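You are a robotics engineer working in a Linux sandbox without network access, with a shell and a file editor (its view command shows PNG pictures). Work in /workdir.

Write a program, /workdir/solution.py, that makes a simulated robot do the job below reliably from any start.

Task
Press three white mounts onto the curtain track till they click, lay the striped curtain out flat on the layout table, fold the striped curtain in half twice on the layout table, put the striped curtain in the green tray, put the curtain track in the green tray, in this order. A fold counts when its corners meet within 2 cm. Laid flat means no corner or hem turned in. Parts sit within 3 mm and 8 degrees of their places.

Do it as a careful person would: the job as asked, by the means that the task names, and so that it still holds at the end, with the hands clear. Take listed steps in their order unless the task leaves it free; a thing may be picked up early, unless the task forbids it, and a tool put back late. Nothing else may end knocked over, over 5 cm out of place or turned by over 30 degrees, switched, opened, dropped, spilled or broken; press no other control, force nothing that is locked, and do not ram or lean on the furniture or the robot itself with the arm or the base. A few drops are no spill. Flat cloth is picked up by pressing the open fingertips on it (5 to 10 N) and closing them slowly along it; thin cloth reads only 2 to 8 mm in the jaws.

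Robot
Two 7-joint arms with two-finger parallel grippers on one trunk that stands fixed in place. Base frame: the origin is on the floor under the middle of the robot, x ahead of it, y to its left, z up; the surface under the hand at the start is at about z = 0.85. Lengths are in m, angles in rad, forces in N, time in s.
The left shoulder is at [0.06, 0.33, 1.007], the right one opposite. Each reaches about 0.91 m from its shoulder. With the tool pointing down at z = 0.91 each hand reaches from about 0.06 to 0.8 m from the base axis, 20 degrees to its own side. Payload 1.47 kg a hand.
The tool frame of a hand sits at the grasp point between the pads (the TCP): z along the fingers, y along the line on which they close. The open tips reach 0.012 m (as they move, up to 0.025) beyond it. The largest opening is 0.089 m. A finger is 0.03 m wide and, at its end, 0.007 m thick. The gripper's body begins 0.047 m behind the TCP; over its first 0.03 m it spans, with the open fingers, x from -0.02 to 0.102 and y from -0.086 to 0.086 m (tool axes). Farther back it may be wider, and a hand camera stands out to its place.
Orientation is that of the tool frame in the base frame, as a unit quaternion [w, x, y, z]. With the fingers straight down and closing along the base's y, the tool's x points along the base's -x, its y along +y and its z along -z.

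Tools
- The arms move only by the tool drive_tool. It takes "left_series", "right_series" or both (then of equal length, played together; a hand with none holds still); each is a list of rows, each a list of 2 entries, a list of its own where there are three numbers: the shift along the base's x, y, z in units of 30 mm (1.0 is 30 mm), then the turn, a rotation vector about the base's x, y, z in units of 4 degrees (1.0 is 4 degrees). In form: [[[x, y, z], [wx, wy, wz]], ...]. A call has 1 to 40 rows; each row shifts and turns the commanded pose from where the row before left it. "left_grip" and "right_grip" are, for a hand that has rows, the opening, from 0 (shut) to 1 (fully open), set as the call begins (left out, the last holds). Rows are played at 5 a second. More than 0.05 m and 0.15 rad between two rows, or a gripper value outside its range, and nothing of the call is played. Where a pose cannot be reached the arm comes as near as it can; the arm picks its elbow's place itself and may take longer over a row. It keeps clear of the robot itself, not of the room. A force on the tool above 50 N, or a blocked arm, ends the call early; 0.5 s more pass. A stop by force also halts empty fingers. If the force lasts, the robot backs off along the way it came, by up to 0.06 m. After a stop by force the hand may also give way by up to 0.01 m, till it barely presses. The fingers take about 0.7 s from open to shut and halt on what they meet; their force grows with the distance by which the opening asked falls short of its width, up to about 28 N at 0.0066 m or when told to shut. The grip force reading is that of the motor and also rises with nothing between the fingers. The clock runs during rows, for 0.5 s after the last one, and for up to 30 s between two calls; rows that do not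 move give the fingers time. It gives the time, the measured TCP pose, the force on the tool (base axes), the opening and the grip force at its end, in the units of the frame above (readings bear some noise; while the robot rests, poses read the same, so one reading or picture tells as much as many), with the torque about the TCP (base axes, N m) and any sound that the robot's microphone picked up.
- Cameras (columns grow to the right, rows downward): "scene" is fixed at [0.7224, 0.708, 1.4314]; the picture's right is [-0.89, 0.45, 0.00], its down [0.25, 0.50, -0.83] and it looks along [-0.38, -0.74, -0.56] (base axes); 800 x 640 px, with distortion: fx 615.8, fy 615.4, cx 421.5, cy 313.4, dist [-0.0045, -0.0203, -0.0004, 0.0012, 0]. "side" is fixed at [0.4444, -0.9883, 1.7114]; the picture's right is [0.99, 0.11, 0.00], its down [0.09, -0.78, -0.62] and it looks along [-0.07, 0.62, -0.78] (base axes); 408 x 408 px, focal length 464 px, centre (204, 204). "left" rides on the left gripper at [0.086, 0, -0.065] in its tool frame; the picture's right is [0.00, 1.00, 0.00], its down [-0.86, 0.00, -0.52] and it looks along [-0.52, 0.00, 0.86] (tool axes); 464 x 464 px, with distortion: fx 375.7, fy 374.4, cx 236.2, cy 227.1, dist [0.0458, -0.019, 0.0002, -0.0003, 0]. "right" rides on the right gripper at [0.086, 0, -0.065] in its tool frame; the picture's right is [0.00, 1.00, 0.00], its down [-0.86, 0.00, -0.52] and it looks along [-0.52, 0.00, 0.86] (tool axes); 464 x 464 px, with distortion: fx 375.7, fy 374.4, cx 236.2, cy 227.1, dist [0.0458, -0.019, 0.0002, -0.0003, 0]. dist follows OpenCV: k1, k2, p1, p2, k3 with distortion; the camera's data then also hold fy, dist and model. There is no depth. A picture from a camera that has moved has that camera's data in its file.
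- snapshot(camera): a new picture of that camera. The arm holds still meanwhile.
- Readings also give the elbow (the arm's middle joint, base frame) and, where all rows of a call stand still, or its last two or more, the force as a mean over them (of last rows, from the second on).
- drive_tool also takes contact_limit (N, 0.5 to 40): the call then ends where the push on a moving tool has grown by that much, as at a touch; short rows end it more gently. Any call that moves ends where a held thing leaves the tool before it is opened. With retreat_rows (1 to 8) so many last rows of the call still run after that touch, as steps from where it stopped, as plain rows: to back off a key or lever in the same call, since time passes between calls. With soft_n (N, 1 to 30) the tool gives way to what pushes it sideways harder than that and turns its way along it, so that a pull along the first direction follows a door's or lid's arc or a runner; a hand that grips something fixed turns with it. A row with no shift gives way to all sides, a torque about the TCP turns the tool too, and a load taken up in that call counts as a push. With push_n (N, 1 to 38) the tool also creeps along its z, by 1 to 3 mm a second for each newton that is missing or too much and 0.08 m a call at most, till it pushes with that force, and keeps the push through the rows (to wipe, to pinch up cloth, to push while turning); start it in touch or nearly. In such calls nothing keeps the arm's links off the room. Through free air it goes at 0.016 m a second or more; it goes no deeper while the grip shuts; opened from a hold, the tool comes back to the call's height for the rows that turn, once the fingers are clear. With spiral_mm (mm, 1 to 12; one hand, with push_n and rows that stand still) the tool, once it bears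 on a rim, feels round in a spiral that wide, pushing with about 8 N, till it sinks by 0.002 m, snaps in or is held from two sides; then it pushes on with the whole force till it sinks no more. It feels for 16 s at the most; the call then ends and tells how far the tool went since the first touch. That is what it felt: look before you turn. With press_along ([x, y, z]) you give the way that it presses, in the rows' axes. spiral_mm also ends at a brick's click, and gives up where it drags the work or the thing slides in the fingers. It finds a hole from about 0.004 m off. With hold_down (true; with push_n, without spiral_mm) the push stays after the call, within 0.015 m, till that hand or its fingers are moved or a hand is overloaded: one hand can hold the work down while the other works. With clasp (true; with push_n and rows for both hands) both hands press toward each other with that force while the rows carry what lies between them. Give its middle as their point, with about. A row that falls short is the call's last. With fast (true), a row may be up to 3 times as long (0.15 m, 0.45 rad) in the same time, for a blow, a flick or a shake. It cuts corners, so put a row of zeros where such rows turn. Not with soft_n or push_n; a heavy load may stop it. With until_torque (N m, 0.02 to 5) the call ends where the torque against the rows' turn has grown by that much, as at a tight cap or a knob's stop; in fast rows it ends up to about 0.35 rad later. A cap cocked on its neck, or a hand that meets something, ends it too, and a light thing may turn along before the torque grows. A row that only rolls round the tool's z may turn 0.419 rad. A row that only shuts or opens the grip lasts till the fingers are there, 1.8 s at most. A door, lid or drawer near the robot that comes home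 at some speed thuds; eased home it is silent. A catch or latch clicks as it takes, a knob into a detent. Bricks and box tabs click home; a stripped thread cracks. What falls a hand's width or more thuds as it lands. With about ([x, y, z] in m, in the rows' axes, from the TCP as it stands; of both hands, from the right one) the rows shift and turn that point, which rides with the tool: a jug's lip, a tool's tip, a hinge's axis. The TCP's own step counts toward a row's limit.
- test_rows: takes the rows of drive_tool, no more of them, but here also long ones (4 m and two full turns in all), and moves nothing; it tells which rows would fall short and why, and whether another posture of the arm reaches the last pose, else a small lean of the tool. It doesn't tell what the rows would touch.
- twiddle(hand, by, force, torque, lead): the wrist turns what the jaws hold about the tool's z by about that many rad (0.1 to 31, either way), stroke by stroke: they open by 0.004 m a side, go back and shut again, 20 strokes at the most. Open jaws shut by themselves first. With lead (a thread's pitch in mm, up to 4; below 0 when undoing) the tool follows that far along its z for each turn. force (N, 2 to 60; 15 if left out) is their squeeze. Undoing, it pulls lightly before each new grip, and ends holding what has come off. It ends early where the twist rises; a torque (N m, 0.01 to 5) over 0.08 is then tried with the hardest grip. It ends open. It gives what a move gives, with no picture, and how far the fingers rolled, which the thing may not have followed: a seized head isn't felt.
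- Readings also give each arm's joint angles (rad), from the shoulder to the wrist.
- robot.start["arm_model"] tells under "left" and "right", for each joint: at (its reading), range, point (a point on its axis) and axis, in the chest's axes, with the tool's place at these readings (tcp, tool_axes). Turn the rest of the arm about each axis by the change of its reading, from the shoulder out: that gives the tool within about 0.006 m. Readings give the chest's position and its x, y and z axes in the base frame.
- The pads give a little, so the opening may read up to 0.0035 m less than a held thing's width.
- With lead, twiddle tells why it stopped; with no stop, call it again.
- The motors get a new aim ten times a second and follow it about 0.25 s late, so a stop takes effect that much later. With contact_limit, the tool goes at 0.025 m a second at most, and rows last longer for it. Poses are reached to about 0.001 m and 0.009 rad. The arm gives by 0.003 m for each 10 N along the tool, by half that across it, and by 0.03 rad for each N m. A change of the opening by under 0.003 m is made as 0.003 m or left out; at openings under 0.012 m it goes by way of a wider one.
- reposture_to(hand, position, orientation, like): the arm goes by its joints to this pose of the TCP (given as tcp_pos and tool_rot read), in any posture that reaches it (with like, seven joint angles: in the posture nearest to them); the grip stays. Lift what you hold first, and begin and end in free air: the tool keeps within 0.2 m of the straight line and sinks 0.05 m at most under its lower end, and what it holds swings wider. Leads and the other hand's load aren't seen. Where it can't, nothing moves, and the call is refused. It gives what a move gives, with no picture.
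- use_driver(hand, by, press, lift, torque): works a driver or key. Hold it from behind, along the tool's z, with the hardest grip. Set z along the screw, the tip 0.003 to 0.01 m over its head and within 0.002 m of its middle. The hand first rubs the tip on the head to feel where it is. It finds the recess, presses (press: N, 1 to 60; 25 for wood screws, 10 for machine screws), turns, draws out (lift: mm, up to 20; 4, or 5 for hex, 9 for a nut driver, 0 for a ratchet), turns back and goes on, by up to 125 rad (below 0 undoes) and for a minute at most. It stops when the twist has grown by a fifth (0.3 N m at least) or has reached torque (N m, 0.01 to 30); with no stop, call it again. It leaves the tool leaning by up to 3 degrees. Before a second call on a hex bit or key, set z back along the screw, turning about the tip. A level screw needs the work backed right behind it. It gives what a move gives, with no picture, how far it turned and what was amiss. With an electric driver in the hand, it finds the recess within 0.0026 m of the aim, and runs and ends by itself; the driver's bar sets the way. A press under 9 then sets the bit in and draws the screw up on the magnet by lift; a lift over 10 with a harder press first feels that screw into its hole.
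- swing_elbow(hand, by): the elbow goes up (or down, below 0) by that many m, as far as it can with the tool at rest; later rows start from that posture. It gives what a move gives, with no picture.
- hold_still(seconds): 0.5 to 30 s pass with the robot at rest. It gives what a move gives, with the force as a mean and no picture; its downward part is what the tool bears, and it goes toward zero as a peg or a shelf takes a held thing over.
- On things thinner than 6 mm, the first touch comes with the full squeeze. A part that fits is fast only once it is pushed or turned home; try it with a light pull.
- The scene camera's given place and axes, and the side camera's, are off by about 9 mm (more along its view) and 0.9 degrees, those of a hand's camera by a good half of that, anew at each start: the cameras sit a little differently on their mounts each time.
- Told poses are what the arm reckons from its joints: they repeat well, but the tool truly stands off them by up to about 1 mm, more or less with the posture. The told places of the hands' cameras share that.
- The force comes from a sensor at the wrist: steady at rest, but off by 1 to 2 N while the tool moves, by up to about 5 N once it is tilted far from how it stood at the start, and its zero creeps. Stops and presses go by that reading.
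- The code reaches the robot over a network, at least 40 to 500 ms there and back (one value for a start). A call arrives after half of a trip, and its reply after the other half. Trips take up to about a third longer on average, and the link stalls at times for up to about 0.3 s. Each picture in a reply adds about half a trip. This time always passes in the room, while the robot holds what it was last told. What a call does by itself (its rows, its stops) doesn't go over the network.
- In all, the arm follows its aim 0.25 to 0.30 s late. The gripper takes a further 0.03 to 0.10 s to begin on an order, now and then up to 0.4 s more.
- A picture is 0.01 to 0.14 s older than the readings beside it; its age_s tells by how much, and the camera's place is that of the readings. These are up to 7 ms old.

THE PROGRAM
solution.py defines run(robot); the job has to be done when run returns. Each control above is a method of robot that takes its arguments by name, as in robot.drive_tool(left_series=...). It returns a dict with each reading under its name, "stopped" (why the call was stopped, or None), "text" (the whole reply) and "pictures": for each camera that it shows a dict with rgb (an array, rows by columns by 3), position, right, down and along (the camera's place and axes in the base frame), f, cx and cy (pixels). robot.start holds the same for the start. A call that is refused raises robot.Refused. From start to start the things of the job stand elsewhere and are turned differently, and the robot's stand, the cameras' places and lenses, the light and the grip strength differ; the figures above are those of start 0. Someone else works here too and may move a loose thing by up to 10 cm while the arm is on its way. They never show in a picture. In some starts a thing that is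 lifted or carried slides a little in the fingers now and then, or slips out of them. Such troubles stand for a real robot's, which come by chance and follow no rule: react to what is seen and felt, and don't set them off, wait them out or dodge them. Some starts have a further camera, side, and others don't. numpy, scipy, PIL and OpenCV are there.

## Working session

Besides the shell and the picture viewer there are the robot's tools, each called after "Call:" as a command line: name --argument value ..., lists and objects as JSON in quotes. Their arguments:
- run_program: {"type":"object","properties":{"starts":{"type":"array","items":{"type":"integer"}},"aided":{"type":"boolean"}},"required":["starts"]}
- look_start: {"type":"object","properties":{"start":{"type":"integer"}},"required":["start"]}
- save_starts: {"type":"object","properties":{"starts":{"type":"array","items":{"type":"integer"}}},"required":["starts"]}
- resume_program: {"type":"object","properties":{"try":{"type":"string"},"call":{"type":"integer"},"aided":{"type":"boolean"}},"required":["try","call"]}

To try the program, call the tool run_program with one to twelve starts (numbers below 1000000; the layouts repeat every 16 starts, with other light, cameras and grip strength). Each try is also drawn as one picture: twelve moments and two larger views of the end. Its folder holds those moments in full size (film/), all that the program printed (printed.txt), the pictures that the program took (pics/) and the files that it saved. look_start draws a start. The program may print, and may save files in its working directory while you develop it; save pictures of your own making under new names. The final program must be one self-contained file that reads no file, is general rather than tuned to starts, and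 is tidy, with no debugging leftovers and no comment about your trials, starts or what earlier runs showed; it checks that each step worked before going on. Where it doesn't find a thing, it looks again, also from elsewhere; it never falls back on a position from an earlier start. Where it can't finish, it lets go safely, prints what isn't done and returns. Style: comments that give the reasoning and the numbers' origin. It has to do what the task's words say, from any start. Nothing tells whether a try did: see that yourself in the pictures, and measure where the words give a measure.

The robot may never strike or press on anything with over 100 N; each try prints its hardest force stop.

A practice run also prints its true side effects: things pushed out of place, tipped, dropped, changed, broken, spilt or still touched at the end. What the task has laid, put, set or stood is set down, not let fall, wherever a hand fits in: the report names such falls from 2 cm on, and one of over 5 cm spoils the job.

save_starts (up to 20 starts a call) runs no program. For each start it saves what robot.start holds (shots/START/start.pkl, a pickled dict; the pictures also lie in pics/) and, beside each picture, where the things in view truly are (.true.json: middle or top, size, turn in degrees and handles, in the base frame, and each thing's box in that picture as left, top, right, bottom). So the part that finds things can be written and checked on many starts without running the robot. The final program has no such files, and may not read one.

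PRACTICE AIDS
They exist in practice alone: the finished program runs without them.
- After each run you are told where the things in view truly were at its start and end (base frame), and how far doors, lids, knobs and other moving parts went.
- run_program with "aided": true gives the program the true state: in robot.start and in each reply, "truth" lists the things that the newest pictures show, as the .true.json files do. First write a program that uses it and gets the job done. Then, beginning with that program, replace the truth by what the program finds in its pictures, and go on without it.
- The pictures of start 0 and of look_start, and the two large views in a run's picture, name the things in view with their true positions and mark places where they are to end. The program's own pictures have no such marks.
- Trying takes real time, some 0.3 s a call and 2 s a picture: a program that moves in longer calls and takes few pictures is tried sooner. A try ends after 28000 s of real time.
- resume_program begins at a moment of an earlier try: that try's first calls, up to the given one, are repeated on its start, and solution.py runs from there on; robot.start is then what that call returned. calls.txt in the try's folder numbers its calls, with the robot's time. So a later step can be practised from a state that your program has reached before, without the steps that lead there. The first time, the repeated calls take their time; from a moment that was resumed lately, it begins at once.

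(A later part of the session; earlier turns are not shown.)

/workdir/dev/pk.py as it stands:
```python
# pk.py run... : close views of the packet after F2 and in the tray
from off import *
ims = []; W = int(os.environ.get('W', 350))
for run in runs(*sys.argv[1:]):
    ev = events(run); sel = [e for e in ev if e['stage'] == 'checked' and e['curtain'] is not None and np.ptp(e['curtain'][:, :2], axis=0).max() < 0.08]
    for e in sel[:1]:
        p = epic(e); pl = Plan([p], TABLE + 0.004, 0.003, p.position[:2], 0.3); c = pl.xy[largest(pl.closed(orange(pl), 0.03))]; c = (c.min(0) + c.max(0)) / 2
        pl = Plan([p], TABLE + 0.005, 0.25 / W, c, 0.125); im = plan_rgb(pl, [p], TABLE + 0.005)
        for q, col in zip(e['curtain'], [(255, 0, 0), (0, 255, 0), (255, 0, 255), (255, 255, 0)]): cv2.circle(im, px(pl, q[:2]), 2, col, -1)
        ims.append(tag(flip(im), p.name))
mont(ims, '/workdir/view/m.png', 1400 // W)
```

View /workdir/view/m.png

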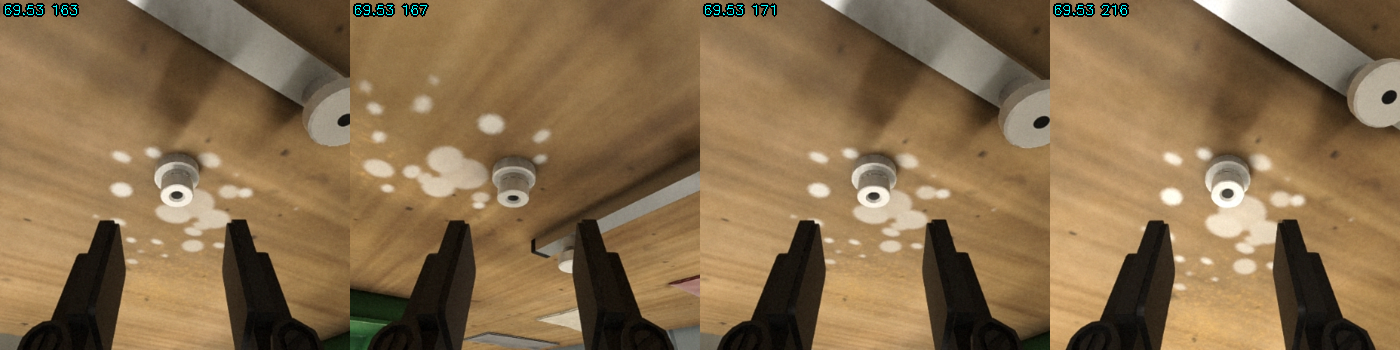

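```bash
cd /workdir/dev; python3 w1.py 069 | head -120; python3 w2.py 069_start44 069_start47 069_start50
```

```text
069_start44
    hand [338,-132,946] w40.0 F [0,0,0] c0 [249,41,853] [-7,-16,1] [-8,-9,-2] [1,1,-1]
    hand [339,-118,878] w11.2 F [-1,-2,8] c0 [250,39,853] [-7,-15,1] [-8,-8,-2] [1,2,-1]
    hand [363,-289,894] w8.8 F [0,0,0] c0 [254,-140,853] [-3,-22,2] [-7,-7,-2] [1,3,-1]
    hand [387,-582,921] w8.8 F [0,0,0] c0 [288,-444,873] [-6,-21,-13] [-6,0,-12] [1,0,1]
    hand [388,-664,895] w8.8 F [0,0,0] c0 [295,-502,858] [-8,-27,1] [-6,-5,-3] [1,3,-1]
069_start45
    hand [388,-134,944] w40.3 F [0,0,-1] c0 [303,39,857] [-11,-15,-5] [-13,-10,-6] [-2,4,-6]
    hand [388,-120,877] w8.8 F [0,-1,6] c0 [303,36,856] [-11,-14,-4] [-13,-9,-5] [-2,4,-5]
    hand [413,-236,895] w2.1 F [0,0,0] c0 [300,-88,857] [-7,-17,-4] [-11,-13,-6] [-2,3,-6]
    hand [436,-482,920] w2.1 F [0,1,0] c0 [338,-351,877] [-10,-2,-15] [-12,4,-22] [-3,7,-2]
    hand [434,-564,895] w2.1 F [0,1,0] c0 [341,-399,861] [-10,-20,-5] [-12,-13,-6] [-1,3,-6]
069_start46
    hand [437,-122,946] w39.6 F [0,0,0] c0 [345,35,862] [-7,-12,-3] [-20,-3,-11] [-11,4,-8]
    hand [436,-108,877] w6.8 F [0,-2,6] c0 [343,35,862] [-7,-13,-3] [-19,-4,-11] [-10,4,-8]
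    hand [465,-203,908] w2.0 F [0,0,0] c0 [350,-64,862] [-3,-31,-2] [-19,-5,-11] [-11,3,-7]
    hand [486,-429,921] w2.0 F [0,0,0] c0 [395,-324,869] [-13,10,-4] [-21,29,10] [-11,26,20]
    hand [486,-513,895] w2.0 F [0,0,0] c0 [397,-351,867] [-12,-32,-3] [-19,2,-12] [-11,7,-7]
069_start47
    hand [387,-135,945] w40.3 F [0,0,0] c0 [301,41,852] [-4,-15,6] [-3,-5,-1] [3,1,-1]
    hand [388,-120,877] w8.3 F [1,-2,7] c0 [301,39,852] [-5,-18,6] [-3,-5,-1] [3,1,-1]
    hand [388,-114,877] w3.6 F [1,-2,6] c0 [301,42,852] [-5,-20,6] [-4,-7,-1] [3,1,-1]
    hand [413,-182,934] w3.3 F [0,0,0] c0 [293,-77,852] [2,-22,7] [-2,-7,-1] [2,2,-1]
    hand [434,-382,919] w3.3 F [0,0,0] c0 [316,-263,857] [1,-18,4] [0,-2,-2] [3,3,-2]
069_start48
    hand [337,-136,946] w40.0 F [0,0,0] c0 [252,36,853] [-13,-9,0] [-4,-8,-2] [1,3,-2]
    hand [337,-120,877] w8.7 F [0,-1,7] c0 [253,33,853] [-14,-9,0] [-4,-7,-2] [1,4,-2]
    hand [360,-292,895] w3.2 F [-1,0,0] c0 [252,-154,853] [-10,-15,1] [-3,-8,-2] [0,4,-2]
    hand [384,-580,921] w3.2 F [0,0,0] c0 [287,-447,866] [-12,-12,-8] [1,3,-7] [3,3,1]
    hand [385,-664,895] w3.2 F [0,0,-1] c0 [290,-514,857] [-12,-16,0] [2,1,-2] [4,5,-2]
069_start49
    hand [389,-134,945] w40.0 F [0,0,1] c0 [298,39,853] [-7,-17,-2] [10,-6,-2] [3,4,-2]
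    hand [390,-118,877] w6.8 F [0,-1,7] c0 [298,37,853] [-7,-17,-2] [10,-6,-2] [4,4,-2]
    hand [415,-209,913] w1.6 F [0,1,0] c0 [292,-72,853] [0,-19,-1] [11,-3,-2] [3,5,-2]
    hand [436,-431,920] w1.6 F [0,0,1] c0 [320,-298,869] [-2,-16,-13] [10,2,-14] [3,4,1]
    hand [436,-516,895] w1.6 F [0,0,1] c0 [332,-354,858] [-5,-24,-2] [9,-7,-3] [3,4,-2]
069_start50
    hand [336,-136,945] w39.7 F [0,-1,0] c0 [249,34,857] [-7,-12,-4] [1,-3,-6] [1,5,-6]
    hand [336,-121,878] w10.2 F [0,-3,8] c0 [249,31,857] [-7,-12,-4] [1,-2,-6] [1,5,-6]
    hand [364,-211,913] w3.2 F [-2,-1,-1] c0 [258,-79,857] [-4,-15,-5] [1,-3,-6] [0,5,-6]
    hand [386,-433,920] w3.2 F [0,0,0] c0 [301,-298,874] [-9,-5,-15] [4,4,-8] [2,4,1]
    hand [388,-516,895] w3.2 F [-1,0,0] c0 [308,-359,860] [-9,-19,-5] [3,-1,-5] [2,4,-5]
069_start51
    hand [435,-135,945] w39.9 F [0,0,0] c0 [349,38,852] [-12,-10,1] [-14,-15,-1] [3,-2,-1]
    hand [435,-120,876] w6.9 F [0,-1,6] c0 [349,37,852] [-13,-11,1] [-14,-14,-1] [3,-2,-1]
    hand [461,-264,895] w2.1 F [0,0,0] c0 [348,-116,852] [-9,-15,2] [-11,-16,-1] [4,-1,-1]
    hand [483,-532,921] w2.1 F [0,0,0] c0 [389,-397,882] [-9,-3,-15] [-11,2,-24] [5,3,-3]
    hand [484,-615,894] w2.1 F [0,0,0] c0 [391,-449,857] [-11,-17,1] [-12,-14,-2] [6,2,-2]
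069_start52
    hand [390,-132,945] w39.4 F [0,0,0] c0 [291,37,852] [-8,-15,4] [7,-3,-1] [13,5,-1]
    hand [390,-116,877] w9.9 F [0,-2,6] c0 [291,35,852] [-8,-15,4] [7,-3,-1] [13,5,0]
    hand [414,-235,895] w2.0 F [0,0,0] c0 [292,-93,852] [-3,-18,3] [8,-2,-1] [12,7,0]
    hand [433,-483,920] w2.0 F [-1,0,0] c0 [325,-347,871] [-4,-12,-9] [8,3,-9] [12,3,5]
    hand [433,-566,895] w2.0 F [0,0,0] c0 [330,-406,856] [-5,-19,4] [8,-2,-1] [12,6,1]
069_start53
069_start54
    hand [339,-137,945] w39.8 F [0,0,0] c0 [234,25,851] [-5,-12,7] [14,8,0] [14,10,6]
    hand [339,-122,877] w11.3 F [0,-3,10] c0 [235,22,851] [-5,-12,7] [14,8,0] [14,10,6]
    hand [338,-118,877] w2.3 F [0,-2,7] c0 [235,27,851] [-5,-14,7] [14,8,0] [15,10,6]
    hand [363,-212,914] w2.0 F [0,0,0] c0 [227,-88,851] [5,-21,9] [11,11,1] [12,13,7]
    hand [384,-432,920] w2.0 F [0,0,0] c0 [261,-306,879] [-1,-14,-16] [14,6,0] [13,1,3]
    hand [384,-516,896] w2.0 F [0,0,0] c0 [268,-359,856] [-1,-32,3] [12,8,-1] [12,8,5]
069_start55
    hand [434,-134,945] w40.4 F [0,0,0] c0 [352,34,862] [-9,-14,3] [-9,-3,-11] [-1,5,-11]
    hand [435,-119,877] w11.2 F [0,-2,7] c0 [351,34,862] [-9,-15,1] [-9,-3,-11] [0,5,-11]
    hand [461,-236,896] w2.9 F [0,0,0] c0 [354,-101,862] [-5,-18,1] [-9,-3,-11] [-3,5,-10]
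    hand [485,-479,920] w2.9 F [0,0,0] c0 [392,-353,872] [-9,-17,-6] [-9,9,-10] [-3,9,-8]
    hand [485,-565,894] w2.9 F [0,0,0] c0 [394,-416,867] [-8,-21,0] [-5,6,-11] [0,7,-11]
069_start44
   w 58.0 58.0 z 945 F 0 A [0,0,0] B [0,0,0] C [0,0,0] D [0,0,0] top 0.862
   w 41.3 40.4 z 875 F 9 A [1,-1,0] B [0,-1,0] C [0,16,0] D [0,16,-1] top 0.872
   w 28.1 28.4 z 876 F 11 A [1,-3,0] B [0,-3,0] C [1,29,0] D [1,29,-1] top 0.877
   w 12.4 10.8 z 876 F 9 A [-1,-2,0] B [-1,-2,0] C [5,38,0] D [2,43,-2] top 0.879
   w 3.2 3.2 z 876 F 8 A [0,1,0] B [-1,1,0] C [9,45,0] D [4,53,-1] top 0.879
   w 3.2 3.2 z 881 F 0 A [0,4,0] B [0,4,0] C [11,45,0] D [7,52,-1] top 0.882
069_start47
   w 58.1 58.1 z 945 F 0 A [0,0,0] B [0,0,0] C [0,0,0] D [0,0,0] top 0.862
   w 41.6 41.9 z 875 F 9 A [1,-1,0] B [1,-1,0] C [-2,16,0] D [-2,16,0] top 0.869
   w 27.7 27.1 z 876 F 9 A [0,0,0] B [0,0,0] C [-1,30,0] D [-1,30,0] top 0.874
   w 13.2 14.9 z 876 F 7 A [-2,-3,1] B [-2,-3,0] C [4,39,0] D [3,40,0] top 0.876
   w 7.9 3.6 z 876 F 7 A [-3,0,0] B [-4,0,0] C [6,46,0] D [5,50,0] top 0.876
   w 7.9 2.6 z 880 F -0 A [-7,0,0] B [-7,1,0] C [8,45,0] D [7,49,0] top 0.878
   w 19.1 18.8 z 876 F 5 A [-7,0,0] B [-7,0,0] C [6,33,0] D [5,36,1] top 0.873
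   w 39.3 38.9 z 875 F 4 A [-7,1,0] B [-7,1,0] C [5,12,0] D [4,16,1] top 0.862
   w 58.4 58.1 z 873 F 3 A [-7,-1,0] B [-7,0,0] C [4,4,0] D [3,7,1] top 0.861
069_start50
   w 57.6 57.9 z 945 F -0 A [0,0,0] B [0,0,0] C [0,0,0] D [0,0,0] top 0.861
   w 41.3 40.0 z 876 F 9 A [0,-1,0] B [0,-1,0] C [-1,18,0] D [-2,17,0] top 0.87
   w 28.8 28.2 z 877 F 9 A [2,-2,0] B [2,-2,0] C [0,30,0] D [-1,29,0] top 0.875
   w 11.2 12.2 z 877 F 8 A [0,-1,0] B [0,-1,0] C [6,39,0] D [3,42,0] top 0.878
   w 2.9 3.2 z 877 F 7 A [1,-1,0] B [1,-1,0] C [10,43,0] D [7,49,1] top 0.877
   w 2.9 3.2 z 881 F -0 A [1,1,0] B [0,0,0] C [13,42,0] D [9,48,1] top 0.88
```

```bash
cd /workdir/dev; python3 pk.py 069
```

```text
(no output)
```

View /workdir/view/m.png

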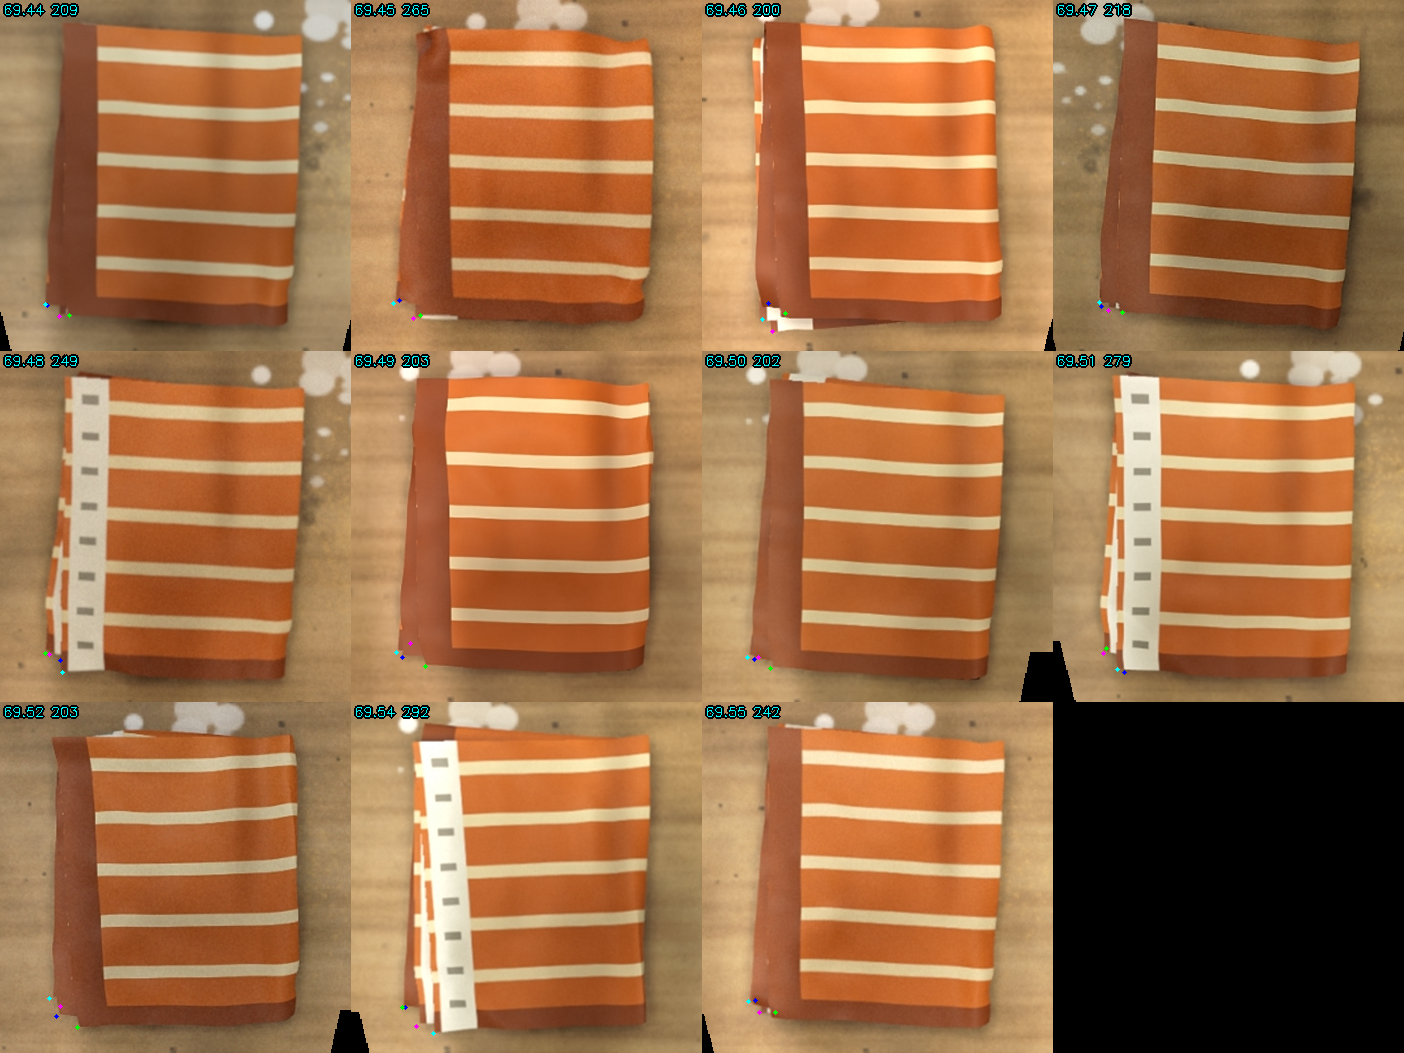

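```bash
cd /workdir/dev; python3 ls.py 069_start50 -c | grep -n "fold\|tow\|checked\|GAPS" | cut -c1-150; python3 ls.py 069_start50 -a -c 178 186 | cut -c1-200; sed -n 175,192p ../runs/069_start50/calls.txt | cut -c1-120; cat ../runs/067_start3[2-9]/printed.txt ../runs/067_start4*/printed.txt | cut -c1-400
```

```text
53:166 > fold 0 0
57:182 > checked 1
58:184 GAPS F1 [11 6] [[-3,-11],[-4,-337],[-9,-333]]
59:184 > fold .12 1.5707
63:200 > checked 2
64:202 GAPS F2 [14 6 12 7 18 8] [[-7,-12],[1,-3],[1,5]]
66:204 > tow
68:218 GAPS tray [20 5 21 6 24 4] [[-9,-18],[3,0],[2,4]]
 [178 drive l16 r16 {} t=278] | l [.4138 .1465 .8898] F[.2 .0 .2] w.0019 gf27.9 | r [.4136 -.1464 .8882] F[-.5 -.5 .2] w.0019 gf27.8
    T curtain [[.233 .17 .855] [.23 .159 .852] [.229 -.167 .851] [.225 -.163 .851]] top .877 open .48
 [179 drive l1 r1 {g: .28 g: .28} t=279] | l [.4139 .1464 .8897] F[.2 .1 .2] w.025 gf0.2 | r [.4134 -.1463 .8884] F[-.7 -.9 .0] w.025 gf0.0
    T curtain [[.233 .17 .855] [.23 .159 .852] [.229 -.167 .851] [.224 -.163 .851]] top .87 open .49
 [180 drive l2 r2 {} t=280]
    T curtain [[.233 .17 .855] [.23 .159 .852] [.229 -.167 .851] [.224 -.163 .851]] top .861 open .5
 [181 drive l9 r9 {fast: True g: 1.0 g: 1.0} t=283]
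 [182 snaps {camera: left} t=283]
182 < cloth flaw .123 rag .005 box [[.223 -.17] [.431 -.165] [.434 .165] [.23 .171]] corners [([.225 -.167] 1 1 ([.431 -.165] 1 0 ([.433 .165] 0 0 ([.236 .169] 0 1]
182 > checked 1
 [183 drive l6 r6 {fast: True g: 1.0 g: 1.0} t=286]
 [184 snaps {camera: left} t=286]
184 GAPS F1 [11 6] [[-3,-11],[-4,-337],[-9,-333]]
184 > fold .12 1.5707
184 > pinch
 [185 drive l9 r9 {fast: True g: .65 g: .65} t=289]
 [186 drive l2 r2 {} t=290] | l [.4157 -.0007 .9447] F[.2 -.2 .2] w.0576 gf0.0 | r [.2381 .0027 .9456] F[-.7 -.3 -.2] w.0579 gf0.1
175 267.2 s drive_tool
176 271.9 s drive_tool
177 273.4 s drive_tool
178 277.5 s drive_tool
179 278.6 s drive_tool
180 279.7 s drive_tool
181 283.0 s drive_tool
182 283.1 s snapshot
183 285.6 s drive_tool
184 285.8 s snapshot
185 289.1 s drive_tool
186 290.4 s drive_tool
187 291.8 s drive_tool
188 292.9 s drive_tool
189 294.3 s drive_tool
190 295.7 s drive_tool
191 297.2 s drive_tool
192 298.6 s drive_tool
t111; 0.058 (-0.2, 0) 1 0.024 dlu flaw 0.017; F1 [15, 8] ; F2 17 [[-3,-14],[-3,-6],[4,2]]; t269; s0.009 17 [[-3,-14],[-3,-6],[4,2]]; s0.006 17 [[-3,-14],[-3,-6],[4,2]]; s0.004 15 [[-2,-13],[-3,-7],[4,1]]; tray 11 [[0,-10],[0,-2],[4,1]]; late
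t86; 0.05 (-0.2, 0.2) 1 0.034 dlu flaw 0.009; F1 [16, 13] ; F2 28 [[-4,-15],[11,-8],[19,1]]; t251; s0.009 19 [[1,-7],[11,-9],[19,1]]; s0.006 20 [[0,-7],[11,-9],[19,1]]; s0.004 20 [[0,-7],[11,-9],[19,1]]; late
t75; 0.068 (-0.2, 0.2) 1 0.044 dlulu flaw 0.009; F1 [3, 2] ; F2 40 [[-7,-10],[-23,-33],[-17,-36]]; t242; s0.009 40 [[-7,-8],[-26,-31],[-19,-34]]; s0.006 39 [[-6,-8],[-25,-30],[-19,-33]]; s0.004 39 [[-7,-8],[-27,-28],[-21,-31]]; tray 25 [[-4,-11],[-17,-18],[-14,-20]]; t289
t92; 0.058 (-0.25, 0.25) 0 0.024 dlususususulate
t78; 0.058 (-0.2, 0) 1 0.034 dlu flaw 0.015; F1 [10, 12] ; F2 15 [[-6,-12],[-3,-4],[3,0]]; t235; tray 22 [[-7,-16],[1,3],[5,3]]; t270
t81; 0.05 (-0.2, 0.2) 1 0.044 dlususuluslate
t69; 0.068 (-0.2, 0.2) 1 0.024 dlu flaw 0.011; F1 [13, 16] ; F2 18 [[-9,-12],[-10,-1],[2,2]]; t194; tray 15 [[-4,-12],[-6,2],[3,2]]; t219
t77; 0.058 (-0.25, 0.25) 0 0.034 dlusulsusulate
t72; 0.058 (-0.2, 0) 1 0.044 dlu flaw 0.009; F1 [12, 11] ; F2 18 [[-5,-13],[-2,0],[3,2]]; t211; s0.009 18 [[-5,-13],[-2,0],[3,2]]; s0.006 18 [[-5,-13],[-2,0],[3,2]]; s0.004 18 [[-5,-13],[-2,0],[3,2]]; tray 33 [[-7,-26],[1,5],[5,4]]; t257
t61; 0.05 (-0.2, 0.2) 1 0.024 dlu flaw 0.009; F1 [12, 12] ; F2 42 [[-2,-14],[39,-17],[17,1]]; t186; s0.009 42 [[-2,-14],[39,-17],[17,1]]; s0.006 42 [[-2,-14],[39,-17],[17,1]]; s0.004 42 [[-3,-15],[39,-18],[17,1]]; tray 24 [[-3,-8],[12,-2],[18,5]]; t232
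t79; 0.068 (-0.2, 0.2) 1 0.034 dlu flaw 0.008; F1 [14, 8] ; F2 27 [[-4,-14],[-13,-23],[5,-2]]; t214; s0.009 31 [[-4,-14],[-15,-27],[4,-6]]; s0.006 31 [[-4,-14],[-15,-27],[4,-7]]; s0.004 31 [[-4,-14],[-15,-27],[4,-7]]; tray 16 [[-1,-13],[-4,-14],[9,-4]]; t264
t77; 0.058 (-0.25, 0.25) 0 0.044 dlu flaw 0.014; F1 [13, 14] ; F2 21 [[-8,-11],[2,-3],[4,5]]; t221; s0.009 21 [[-8,-11],[2,-3],[4,5]]; s0.006 21 [[-8,-11],[2,-3],[4,5]]; s0.004 21 [[-8,-11],[2,-3],[4,5]]; tray 22 [[-5,-13],[3,1],[3,7]]; t274
```

```bash
cd /workdir; diff <(sed -n '/def tow/,/def stow/p' runs/067_start32/solution.py) <(sed -n '/def tow/,/def stow/p' prog/70_curtain.py) | head -60; diff <(sed -n '/def pinch/,/def lead/p' runs/067_start32/solution.py) <(sed -n '/def pinch/,/def lead/p' prog/70_curtain.py); cd dev; python3 w1.py 067; cat ../runs/066_start*/printed.txt | cut -c1-250
```

```text
1,1639d0
<     def toward(self, other, t):
<         return Pose(self.p + t * (other.p - self.p), self.yaw + t * (other.yaw - self.yaw),
<                     self.lean + t * (other.lean - self.lean))
< 
<     def at(self, p):
<         return replace(self, p=p)
< 
<     def z(self, z):
<         return self.at(at_height(self.p, z))
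< 
<     def shifted(self, xy):
<         return self.at(self.p + at_height(xy, 0))
< 
<     def up(self, dz):
<         return self.z(self.p[2] + dz)
< 
<     def drawn_back(self, distance):
<         """Moved back along the fingers."""
<         return self.at(self.p - distance * self.axes()[:, 2])
< 
< 
< def azimuth(hand, p):
<     return heading(np.asarray(p)[:2] - SHOULDER[hand][:2])
< 
< 
< def legal(hand, pose):
<     """The same pose with its yaw in the one turn that the last joint allows. That turn begins
<     at the arm's azimuth; crossing its end would swing the elbow down onto the table."""
<     start = azimuth(hand, pose.p)
<     return replace(pose, yaw=start + SIDE[hand] * ((SIDE[hand] * (pose.yaw - start)) % (2 * PI)))
< 
< 
< def yaw_room(hand, pose):
<     """How far the last joint is from its limit, in rad."""
<     return abs(wrap(pose.yaw - azimuth(hand, pose.p)))
< 
< 
< def reach_room(hand, pose):
<     """Reach to spare, in m. By the arm model the wrist centre lies 0.247 behind the TCP and
<     0.076 toward the shoulder, and gets at most 0.649 from the shoulder."""
<     along = pose.axes()[:, 2]
<     wrist = pose.p - 0.247 * along - SHOULDER[hand]
<     outward = wrist - along * (wrist @ along)
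<     return 0.649 - norm(wrist - 0.076 * outward / norm(outward))
< 
< 
< def pitched(point, yaw, pitch, depth):
<     """The pose, tilted about the closing line, that has `point` that deep beyond the TCP."""
<     return Pose(point, yaw, pitch * unit(yaw)).drawn_back(depth)
< 
< 
< def tilted(pose, lean):
<     """The pose given that lean about its fingertips."""
<     return replace(pose.drawn_back(-TIP), lean=lean).drawn_back(TIP)
< 
< 
< def within_reach(hand, pose):
<     """The pose with its fingers pointing just so far outward that the arm gets there."""
<     for slant in np.arange(0, 0.6, 0.05):
33c33
<     def unpinch(self, pinches, force=4):
---
>     def unpinch(self, pinches, force=6.5):
067_start32
    hand [332,-127,946] w39.5 F [0,0,0] c0 [248,48,856] [-2,-13,-3] [-3,-7,-5] [4,1,-3]
    hand [333,-113,878] w9.6 F [0,-2,8] c0 [249,46,856] [-2,-13,-3] [-3,-6,-5] [4,1,-3]
    hand [358,-288,894] w3.1 F [0,0,0] c0 [236,-154,856] [0,-12,-3] [-2,-6,-5] [3,2,-3]
    hand [386,-583,920] w3.1 F [0,0,0] c0 [277,-451,859] [0,-10,-1] [0,-3,-4] [4,1,-2]
067_start33
    hand [381,-120,945] w50.0 F [0,0,0] c0 [280,40,851] [0,-7,1] [11,-9,0] [19,1,0]
    hand [382,-100,877] w10.8 F [0,-2,8] c0 [280,39,851] [0,-8,1] [12,-9,0] [20,0,0]
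    hand [409,-200,905] w2.5 F [0,0,0] c0 [276,-100,851] [3,-7,1] [12,-2,0] [18,8,0]
    hand [434,-431,920] w2.5 F [0,0,0] c0 [311,-323,855] [3,-4,2] [12,3,0] [17,7,1]
067_start34
    hand [326,-112,945] w59.5 F [0,0,0] c0 [235,30,851] [6,-3,2] [27,28,3] [20,20,1]
    hand [328,-84,877] w6.5 F [0,-3,8] c0 [235,34,851] [6,-3,2] [27,28,4] [21,18,1]
    hand [327,-84,882] w6.1 F [0,0,0] c0 [235,35,851] [6,-3,1] [27,28,4] [22,16,1]
    hand [358,-195,900] w4.8 F [-1,0,0] c0 [232,-109,851] [6,-2,1] [17,27,4] [16,14,1]
    hand [388,-430,920] w4.8 F [0,0,0] c0 [277,-333,855] [3,-2,1] [15,18,4] [12,7,2]
    hand [388,-514,895] w59.5 F [0,0,0] c0 [278,-401,855] [3,-2,1] [17,18,4] [13,7,2]
067_start35
067_start36
    hand [384,-129,945] w49.6 F [0,0,0] c0 [295,35,853] [-6,-12,3] [-3,-4,-2] [3,0,-1]
    hand [411,-231,895] w2.9 F [0,0,0] c0 [301,-97,853] [-2,-15,3] [-2,-5,-2] [3,0,-1]
    hand [434,-481,920] w2.9 F [0,0,0] c0 [339,-347,862] [-6,-15,-3] [0,3,-2] [4,3,-1]
    hand [434,-564,895] w2.9 F [0,0,0] c0 [345,-416,858] [-7,-16,1] [0,4,-3] [5,3,-2]
067_start37
067_start38
    hand [333,-134,945] w40.0 F [0,0,0] c0 [248,34,853] [-9,-12,2] [-10,-1,-2] [2,2,-1]
    hand [334,-120,877] w7.5 F [0,-1,8] c0 [248,32,854] [-9,-12,1] [-9,0,-3] [2,2,-2]
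    hand [361,-210,913] w2.7 F [0,0,0] c0 [237,-97,854] [-3,-16,1] [-8,-3,-3] [2,2,-2]
    hand [384,-432,921] w2.7 F [0,0,0] c0 [275,-308,857] [-4,-12,2] [-6,3,-2] [3,3,-1]
067_start39
067_start40
    hand [384,-124,946] w59.5 F [0,0,0] c0 [295,35,854] [-5,-13,5] [-2,0,-3] [3,2,-3]
    hand [384,-94,877] w9.5 F [0,-2,9] c0 [297,40,854] [-5,-13,5] [-2,0,-3] [4,2,-3]
    hand [410,-174,925] w8.5 F [0,0,0] c0 [300,-68,854] [-1,-20,6] [-3,0,-3] [2,4,-3]
    hand [433,-381,920] w6.0 F [0,0,0] c0 [330,-264,858] [-5,-27,5] [0,5,-3] [4,5,-2]
    hand [434,-465,896] w6.0 F [0,0,0] c0 [335,-332,858] [-7,-26,5] [1,5,-3] [5,4,-2]
067_start41
    hand [336,-123,945] w39.9 F [0,0,0] c0 [237,47,851] [-3,-15,1] [39,-18,0] [17,1,0]
    hand [336,-108,878] w11.5 F [0,-2,9] c0 [238,44,851] [-3,-15,1] [38,-19,-1] [17,0,0]
    hand [364,-176,929] w3.6 F [0,0,0] c0 [239,-62,851] [0,-14,1] [41,-7,-1] [16,6,0]
    hand [388,-382,920] w3.6 F [0,0,0] c0 [285,-247,859] [-3,-8,-1] [12,-1,-4] [18,4,5]
    hand [387,-465,895] w3.6 F [0,0,0] c0 [288,-315,855] [-3,-8,1] [12,-2,0] [18,5,0]
067_start42
    hand [424,-120,944] w49.6 F [0,0,0] c0 [345,52,851] [-5,-14,1] [-16,-26,5] [4,-7,0]
    hand [427,-95,878] w7.6 F [0,-2,8] c0 [344,54,851] [-4,-14,1] [-15,-27,4] [5,-8,0]
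    hand [485,-482,919] w3.2 F [0,0,0] c0 [377,-363,855] [-1,-12,1] [-4,-14,0] [9,-3,0]
067_start43
    hand [434,-123,946] w59.5 F [0,0,0] c0 [347,35,864] [-8,-11,-3] [2,-3,-13] [4,5,-12]
    hand [435,-95,877] w5.3 F [0,-3,9] c0 [350,38,863] [-9,-12,-2] [1,-4,-12] [4,5,-11]
    hand [460,-254,895] w5.3 F [0,0,0] c0 [352,-142,864] [-6,-14,-4] [1,-2,-13] [1,6,-11]
    hand [483,-532,920] w5.3 F [0,0,0] c0 [379,-424,867] [-4,-14,-4] [3,0,-12] [3,7,-10]
parked at 229; 0.058 -0.2 0.005 dlususulsusllate
parked at 256; 0.038 -0.3 0 dlu flaw 0.010; F1 [14, 9]; uF2 [9, 30, 28, 25, 20, 11]; t420; 
   stroke 1.5 False [[0,0],[0,0],[0,0],[0,0]]  [9, 30, 28, 25, 20, 11]; 
   stroke 3 True [[0,0],[0,0],[0,0],[0,0]]  [9, 30, 28, 25, 20, 11]; tray [24, 28, 16, 24, 7, 10]; True t497
late
parked at 184; 0.038 -0.3 0.005 dlu flaw 0.009; F1 [13, 12]; uF2 [14, 41, 28, 32, 19, 14]; t351; 
   stroke 3 False [[1,3],[0,4],[-1,3],[0,4]]  [13, 43, 30, 32, 19, 15]; 
   pinched 0.032 w0.0 [[0,0],[0,0],[0,0],[0,0]]  [13, 43, 30, 32, 19, 15]; 
   moved [[0,0],[0,0],[0,0],[0,0]]  [13, 43, 30, 32, 19, 15]; u
   released 1 [[0,0],[0,-1],[0,0],[0,-1]]  [15, 43, 29, 33, 19, 15]; tray [12, 25, 20, 19, 9, 13]; True t420
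parked at 183; 0.058 -0.2 0.005 dlu flaw 0.010; F1 [12, 8]; F2 [16, 21, 4, 13, 3, 8]; t316; 
   stroke 1.5 False [[0,0],[0,0],[0,0],[0,0]]  [16, 21, 4, 13, 3, 8]; 
   stroke 3 True [[1,0],[1,1],[0,0],[0,1]]  [15, 21, 5, 12, 3, 8]; tray [13, 9, 4, 5, 9, 5]; True t376
parked at 159; 0.038 -0.3 0 dlu flaw 0.010; F1 [13, 8]; uF2 [13, 72, 59, 34, 21, 38]; t315; 
   pinched 0.026 w0.0 [[0,0],[0,0],[0,0],[0,0]]  [13, 72, 59, 34, 21, 38]; 
   moved [[0,0],[0,0],[0,0],[0,0]]  [13, 72, 59, 34, 21, 38]; u
   released 1 [[0,0],[-2,-3],[0,0],[0,0]]  [17, 72, 55, 34, 18, 38]; 
   stroke 1.5 True [[0,0],[0,0],[0,0],[0,0]]  [17, 72, 55, 34, 18, 38]; tray [15, 77, 63, 35, 21, 42]; True t381
parked at 249; 0.038 0 0.005 dlu flaw 0.011; F1 [15, 12]; uuF2 [18, 66, 47, 55, 37, 10]; t409; 
   stroke 3 False [[1,1],[2,5],[0,1],[0,1]]  [14, 66, 52, 56, 41, 10]; 
   pinched 0.032 w0.0 [[0,0],[0,0],[0,0],[0,0]]  [14, 66, 52, 56, 41, 10]; 
   moved [[0,0],[0,0],[0,0],[0,0]]  [14, 66, 52, 56, 41, 10]; 
   released 0 [[0,0],[0,0],[0,0],[0,0]]  [14, 66, 52, 56, 41, 10]; tray [31, 61, 40, 54, 33, 7]; True t465
parked at 192; 0.038 -0.3 0.005 dlu flaw 0.009; F1 [20, 10]; uF2 [17, 47, 40, 37, 27, 15]; t357; 
   stroke 1.5 False [[0,0],[0,0],[0,0],[0,0]]  [17, 47, 40, 37, 27, 15]; 
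   stroke 3 True [[0,0],[0,0],[0,0],[1,0]]  [17, 47, 40, 36, 27, 16]; tray [14, 21, 23, 22, 19, 12]; True t417
parked at 206; 0.058 -0.2 0.005 dlu flaw 0.009; F1 [11, 7]; F2 [23, 25, 22, 14, 13, 13]; t350; 
   pinched 0.026 w0.0 [[0,0],[1,0],[0,0],[0,0]]  [22, 25, 21, 14, 12, 13]; 
   moved [[0,0],[1,1],[0,0],[0,0]]  [21, 25, 21, 14, 12, 13]; 
   released 0 [[0,0],[1,1],[0,0],[0,0]]  [21, 25, 21, 14, 12, 13]; 
   stroke 1.5 True [[0,0],[0,1],[0,0],[0,0]]  [21, 25, 21, 14, 11, 13]; tray [39, 27, 12, 11, 29, 16]; True t418
parked at 237; 0.038 -0.3 0 dlu flaw 0.008; F1 [14, 10]; uF2 [15, 42, 27, 33, 18, 10]; t422; 
   stroke 3 False [[1,5],[2,7],[0,6],[0,6]]  [13, 41, 29, 32, 19, 10]; 
   pinched 0.032 w0.0 [[0,0],[0,0],[0,0],[0,0]]  [13, 41, 29, 32, 19, 10]; 
   moved [[0,0],[0,0],[0,0],[0,0]]  [13, 41, 29, 32, 19, 10]; u
   released 1 [[0,0],[-1,0],[0,0],[0,0]]  [13, 41, 28, 32, 19, 10]; late
late
parked at 199; 0.038 -0.3 0.005 dlu flaw 0.010; F1 [14, 13]; uF2 [10, 17, 10, 13, 20, 29]; t354; 
   pinched 0.026 w0.0 [[0,1],[0,0],[0,0],[0,0]]  [11, 18, 10, 13, 20, 29]; 
   moved [[0,1],[0,0],[0,0],[0,0]]  [11, 18, 10, 13, 20, 29]; u
   released 1 [[0,1],[0,1],[1,1],[0,1]]  [10, 17, 9, 13, 20, 28]; 
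   stroke 1.5 True [[2,1],[1,-2],[2,1],[2,0]]  [13, 17, 7, 13, 22, 27]; tray [21, 15, 8, 13, 30, 26]; True t424
```

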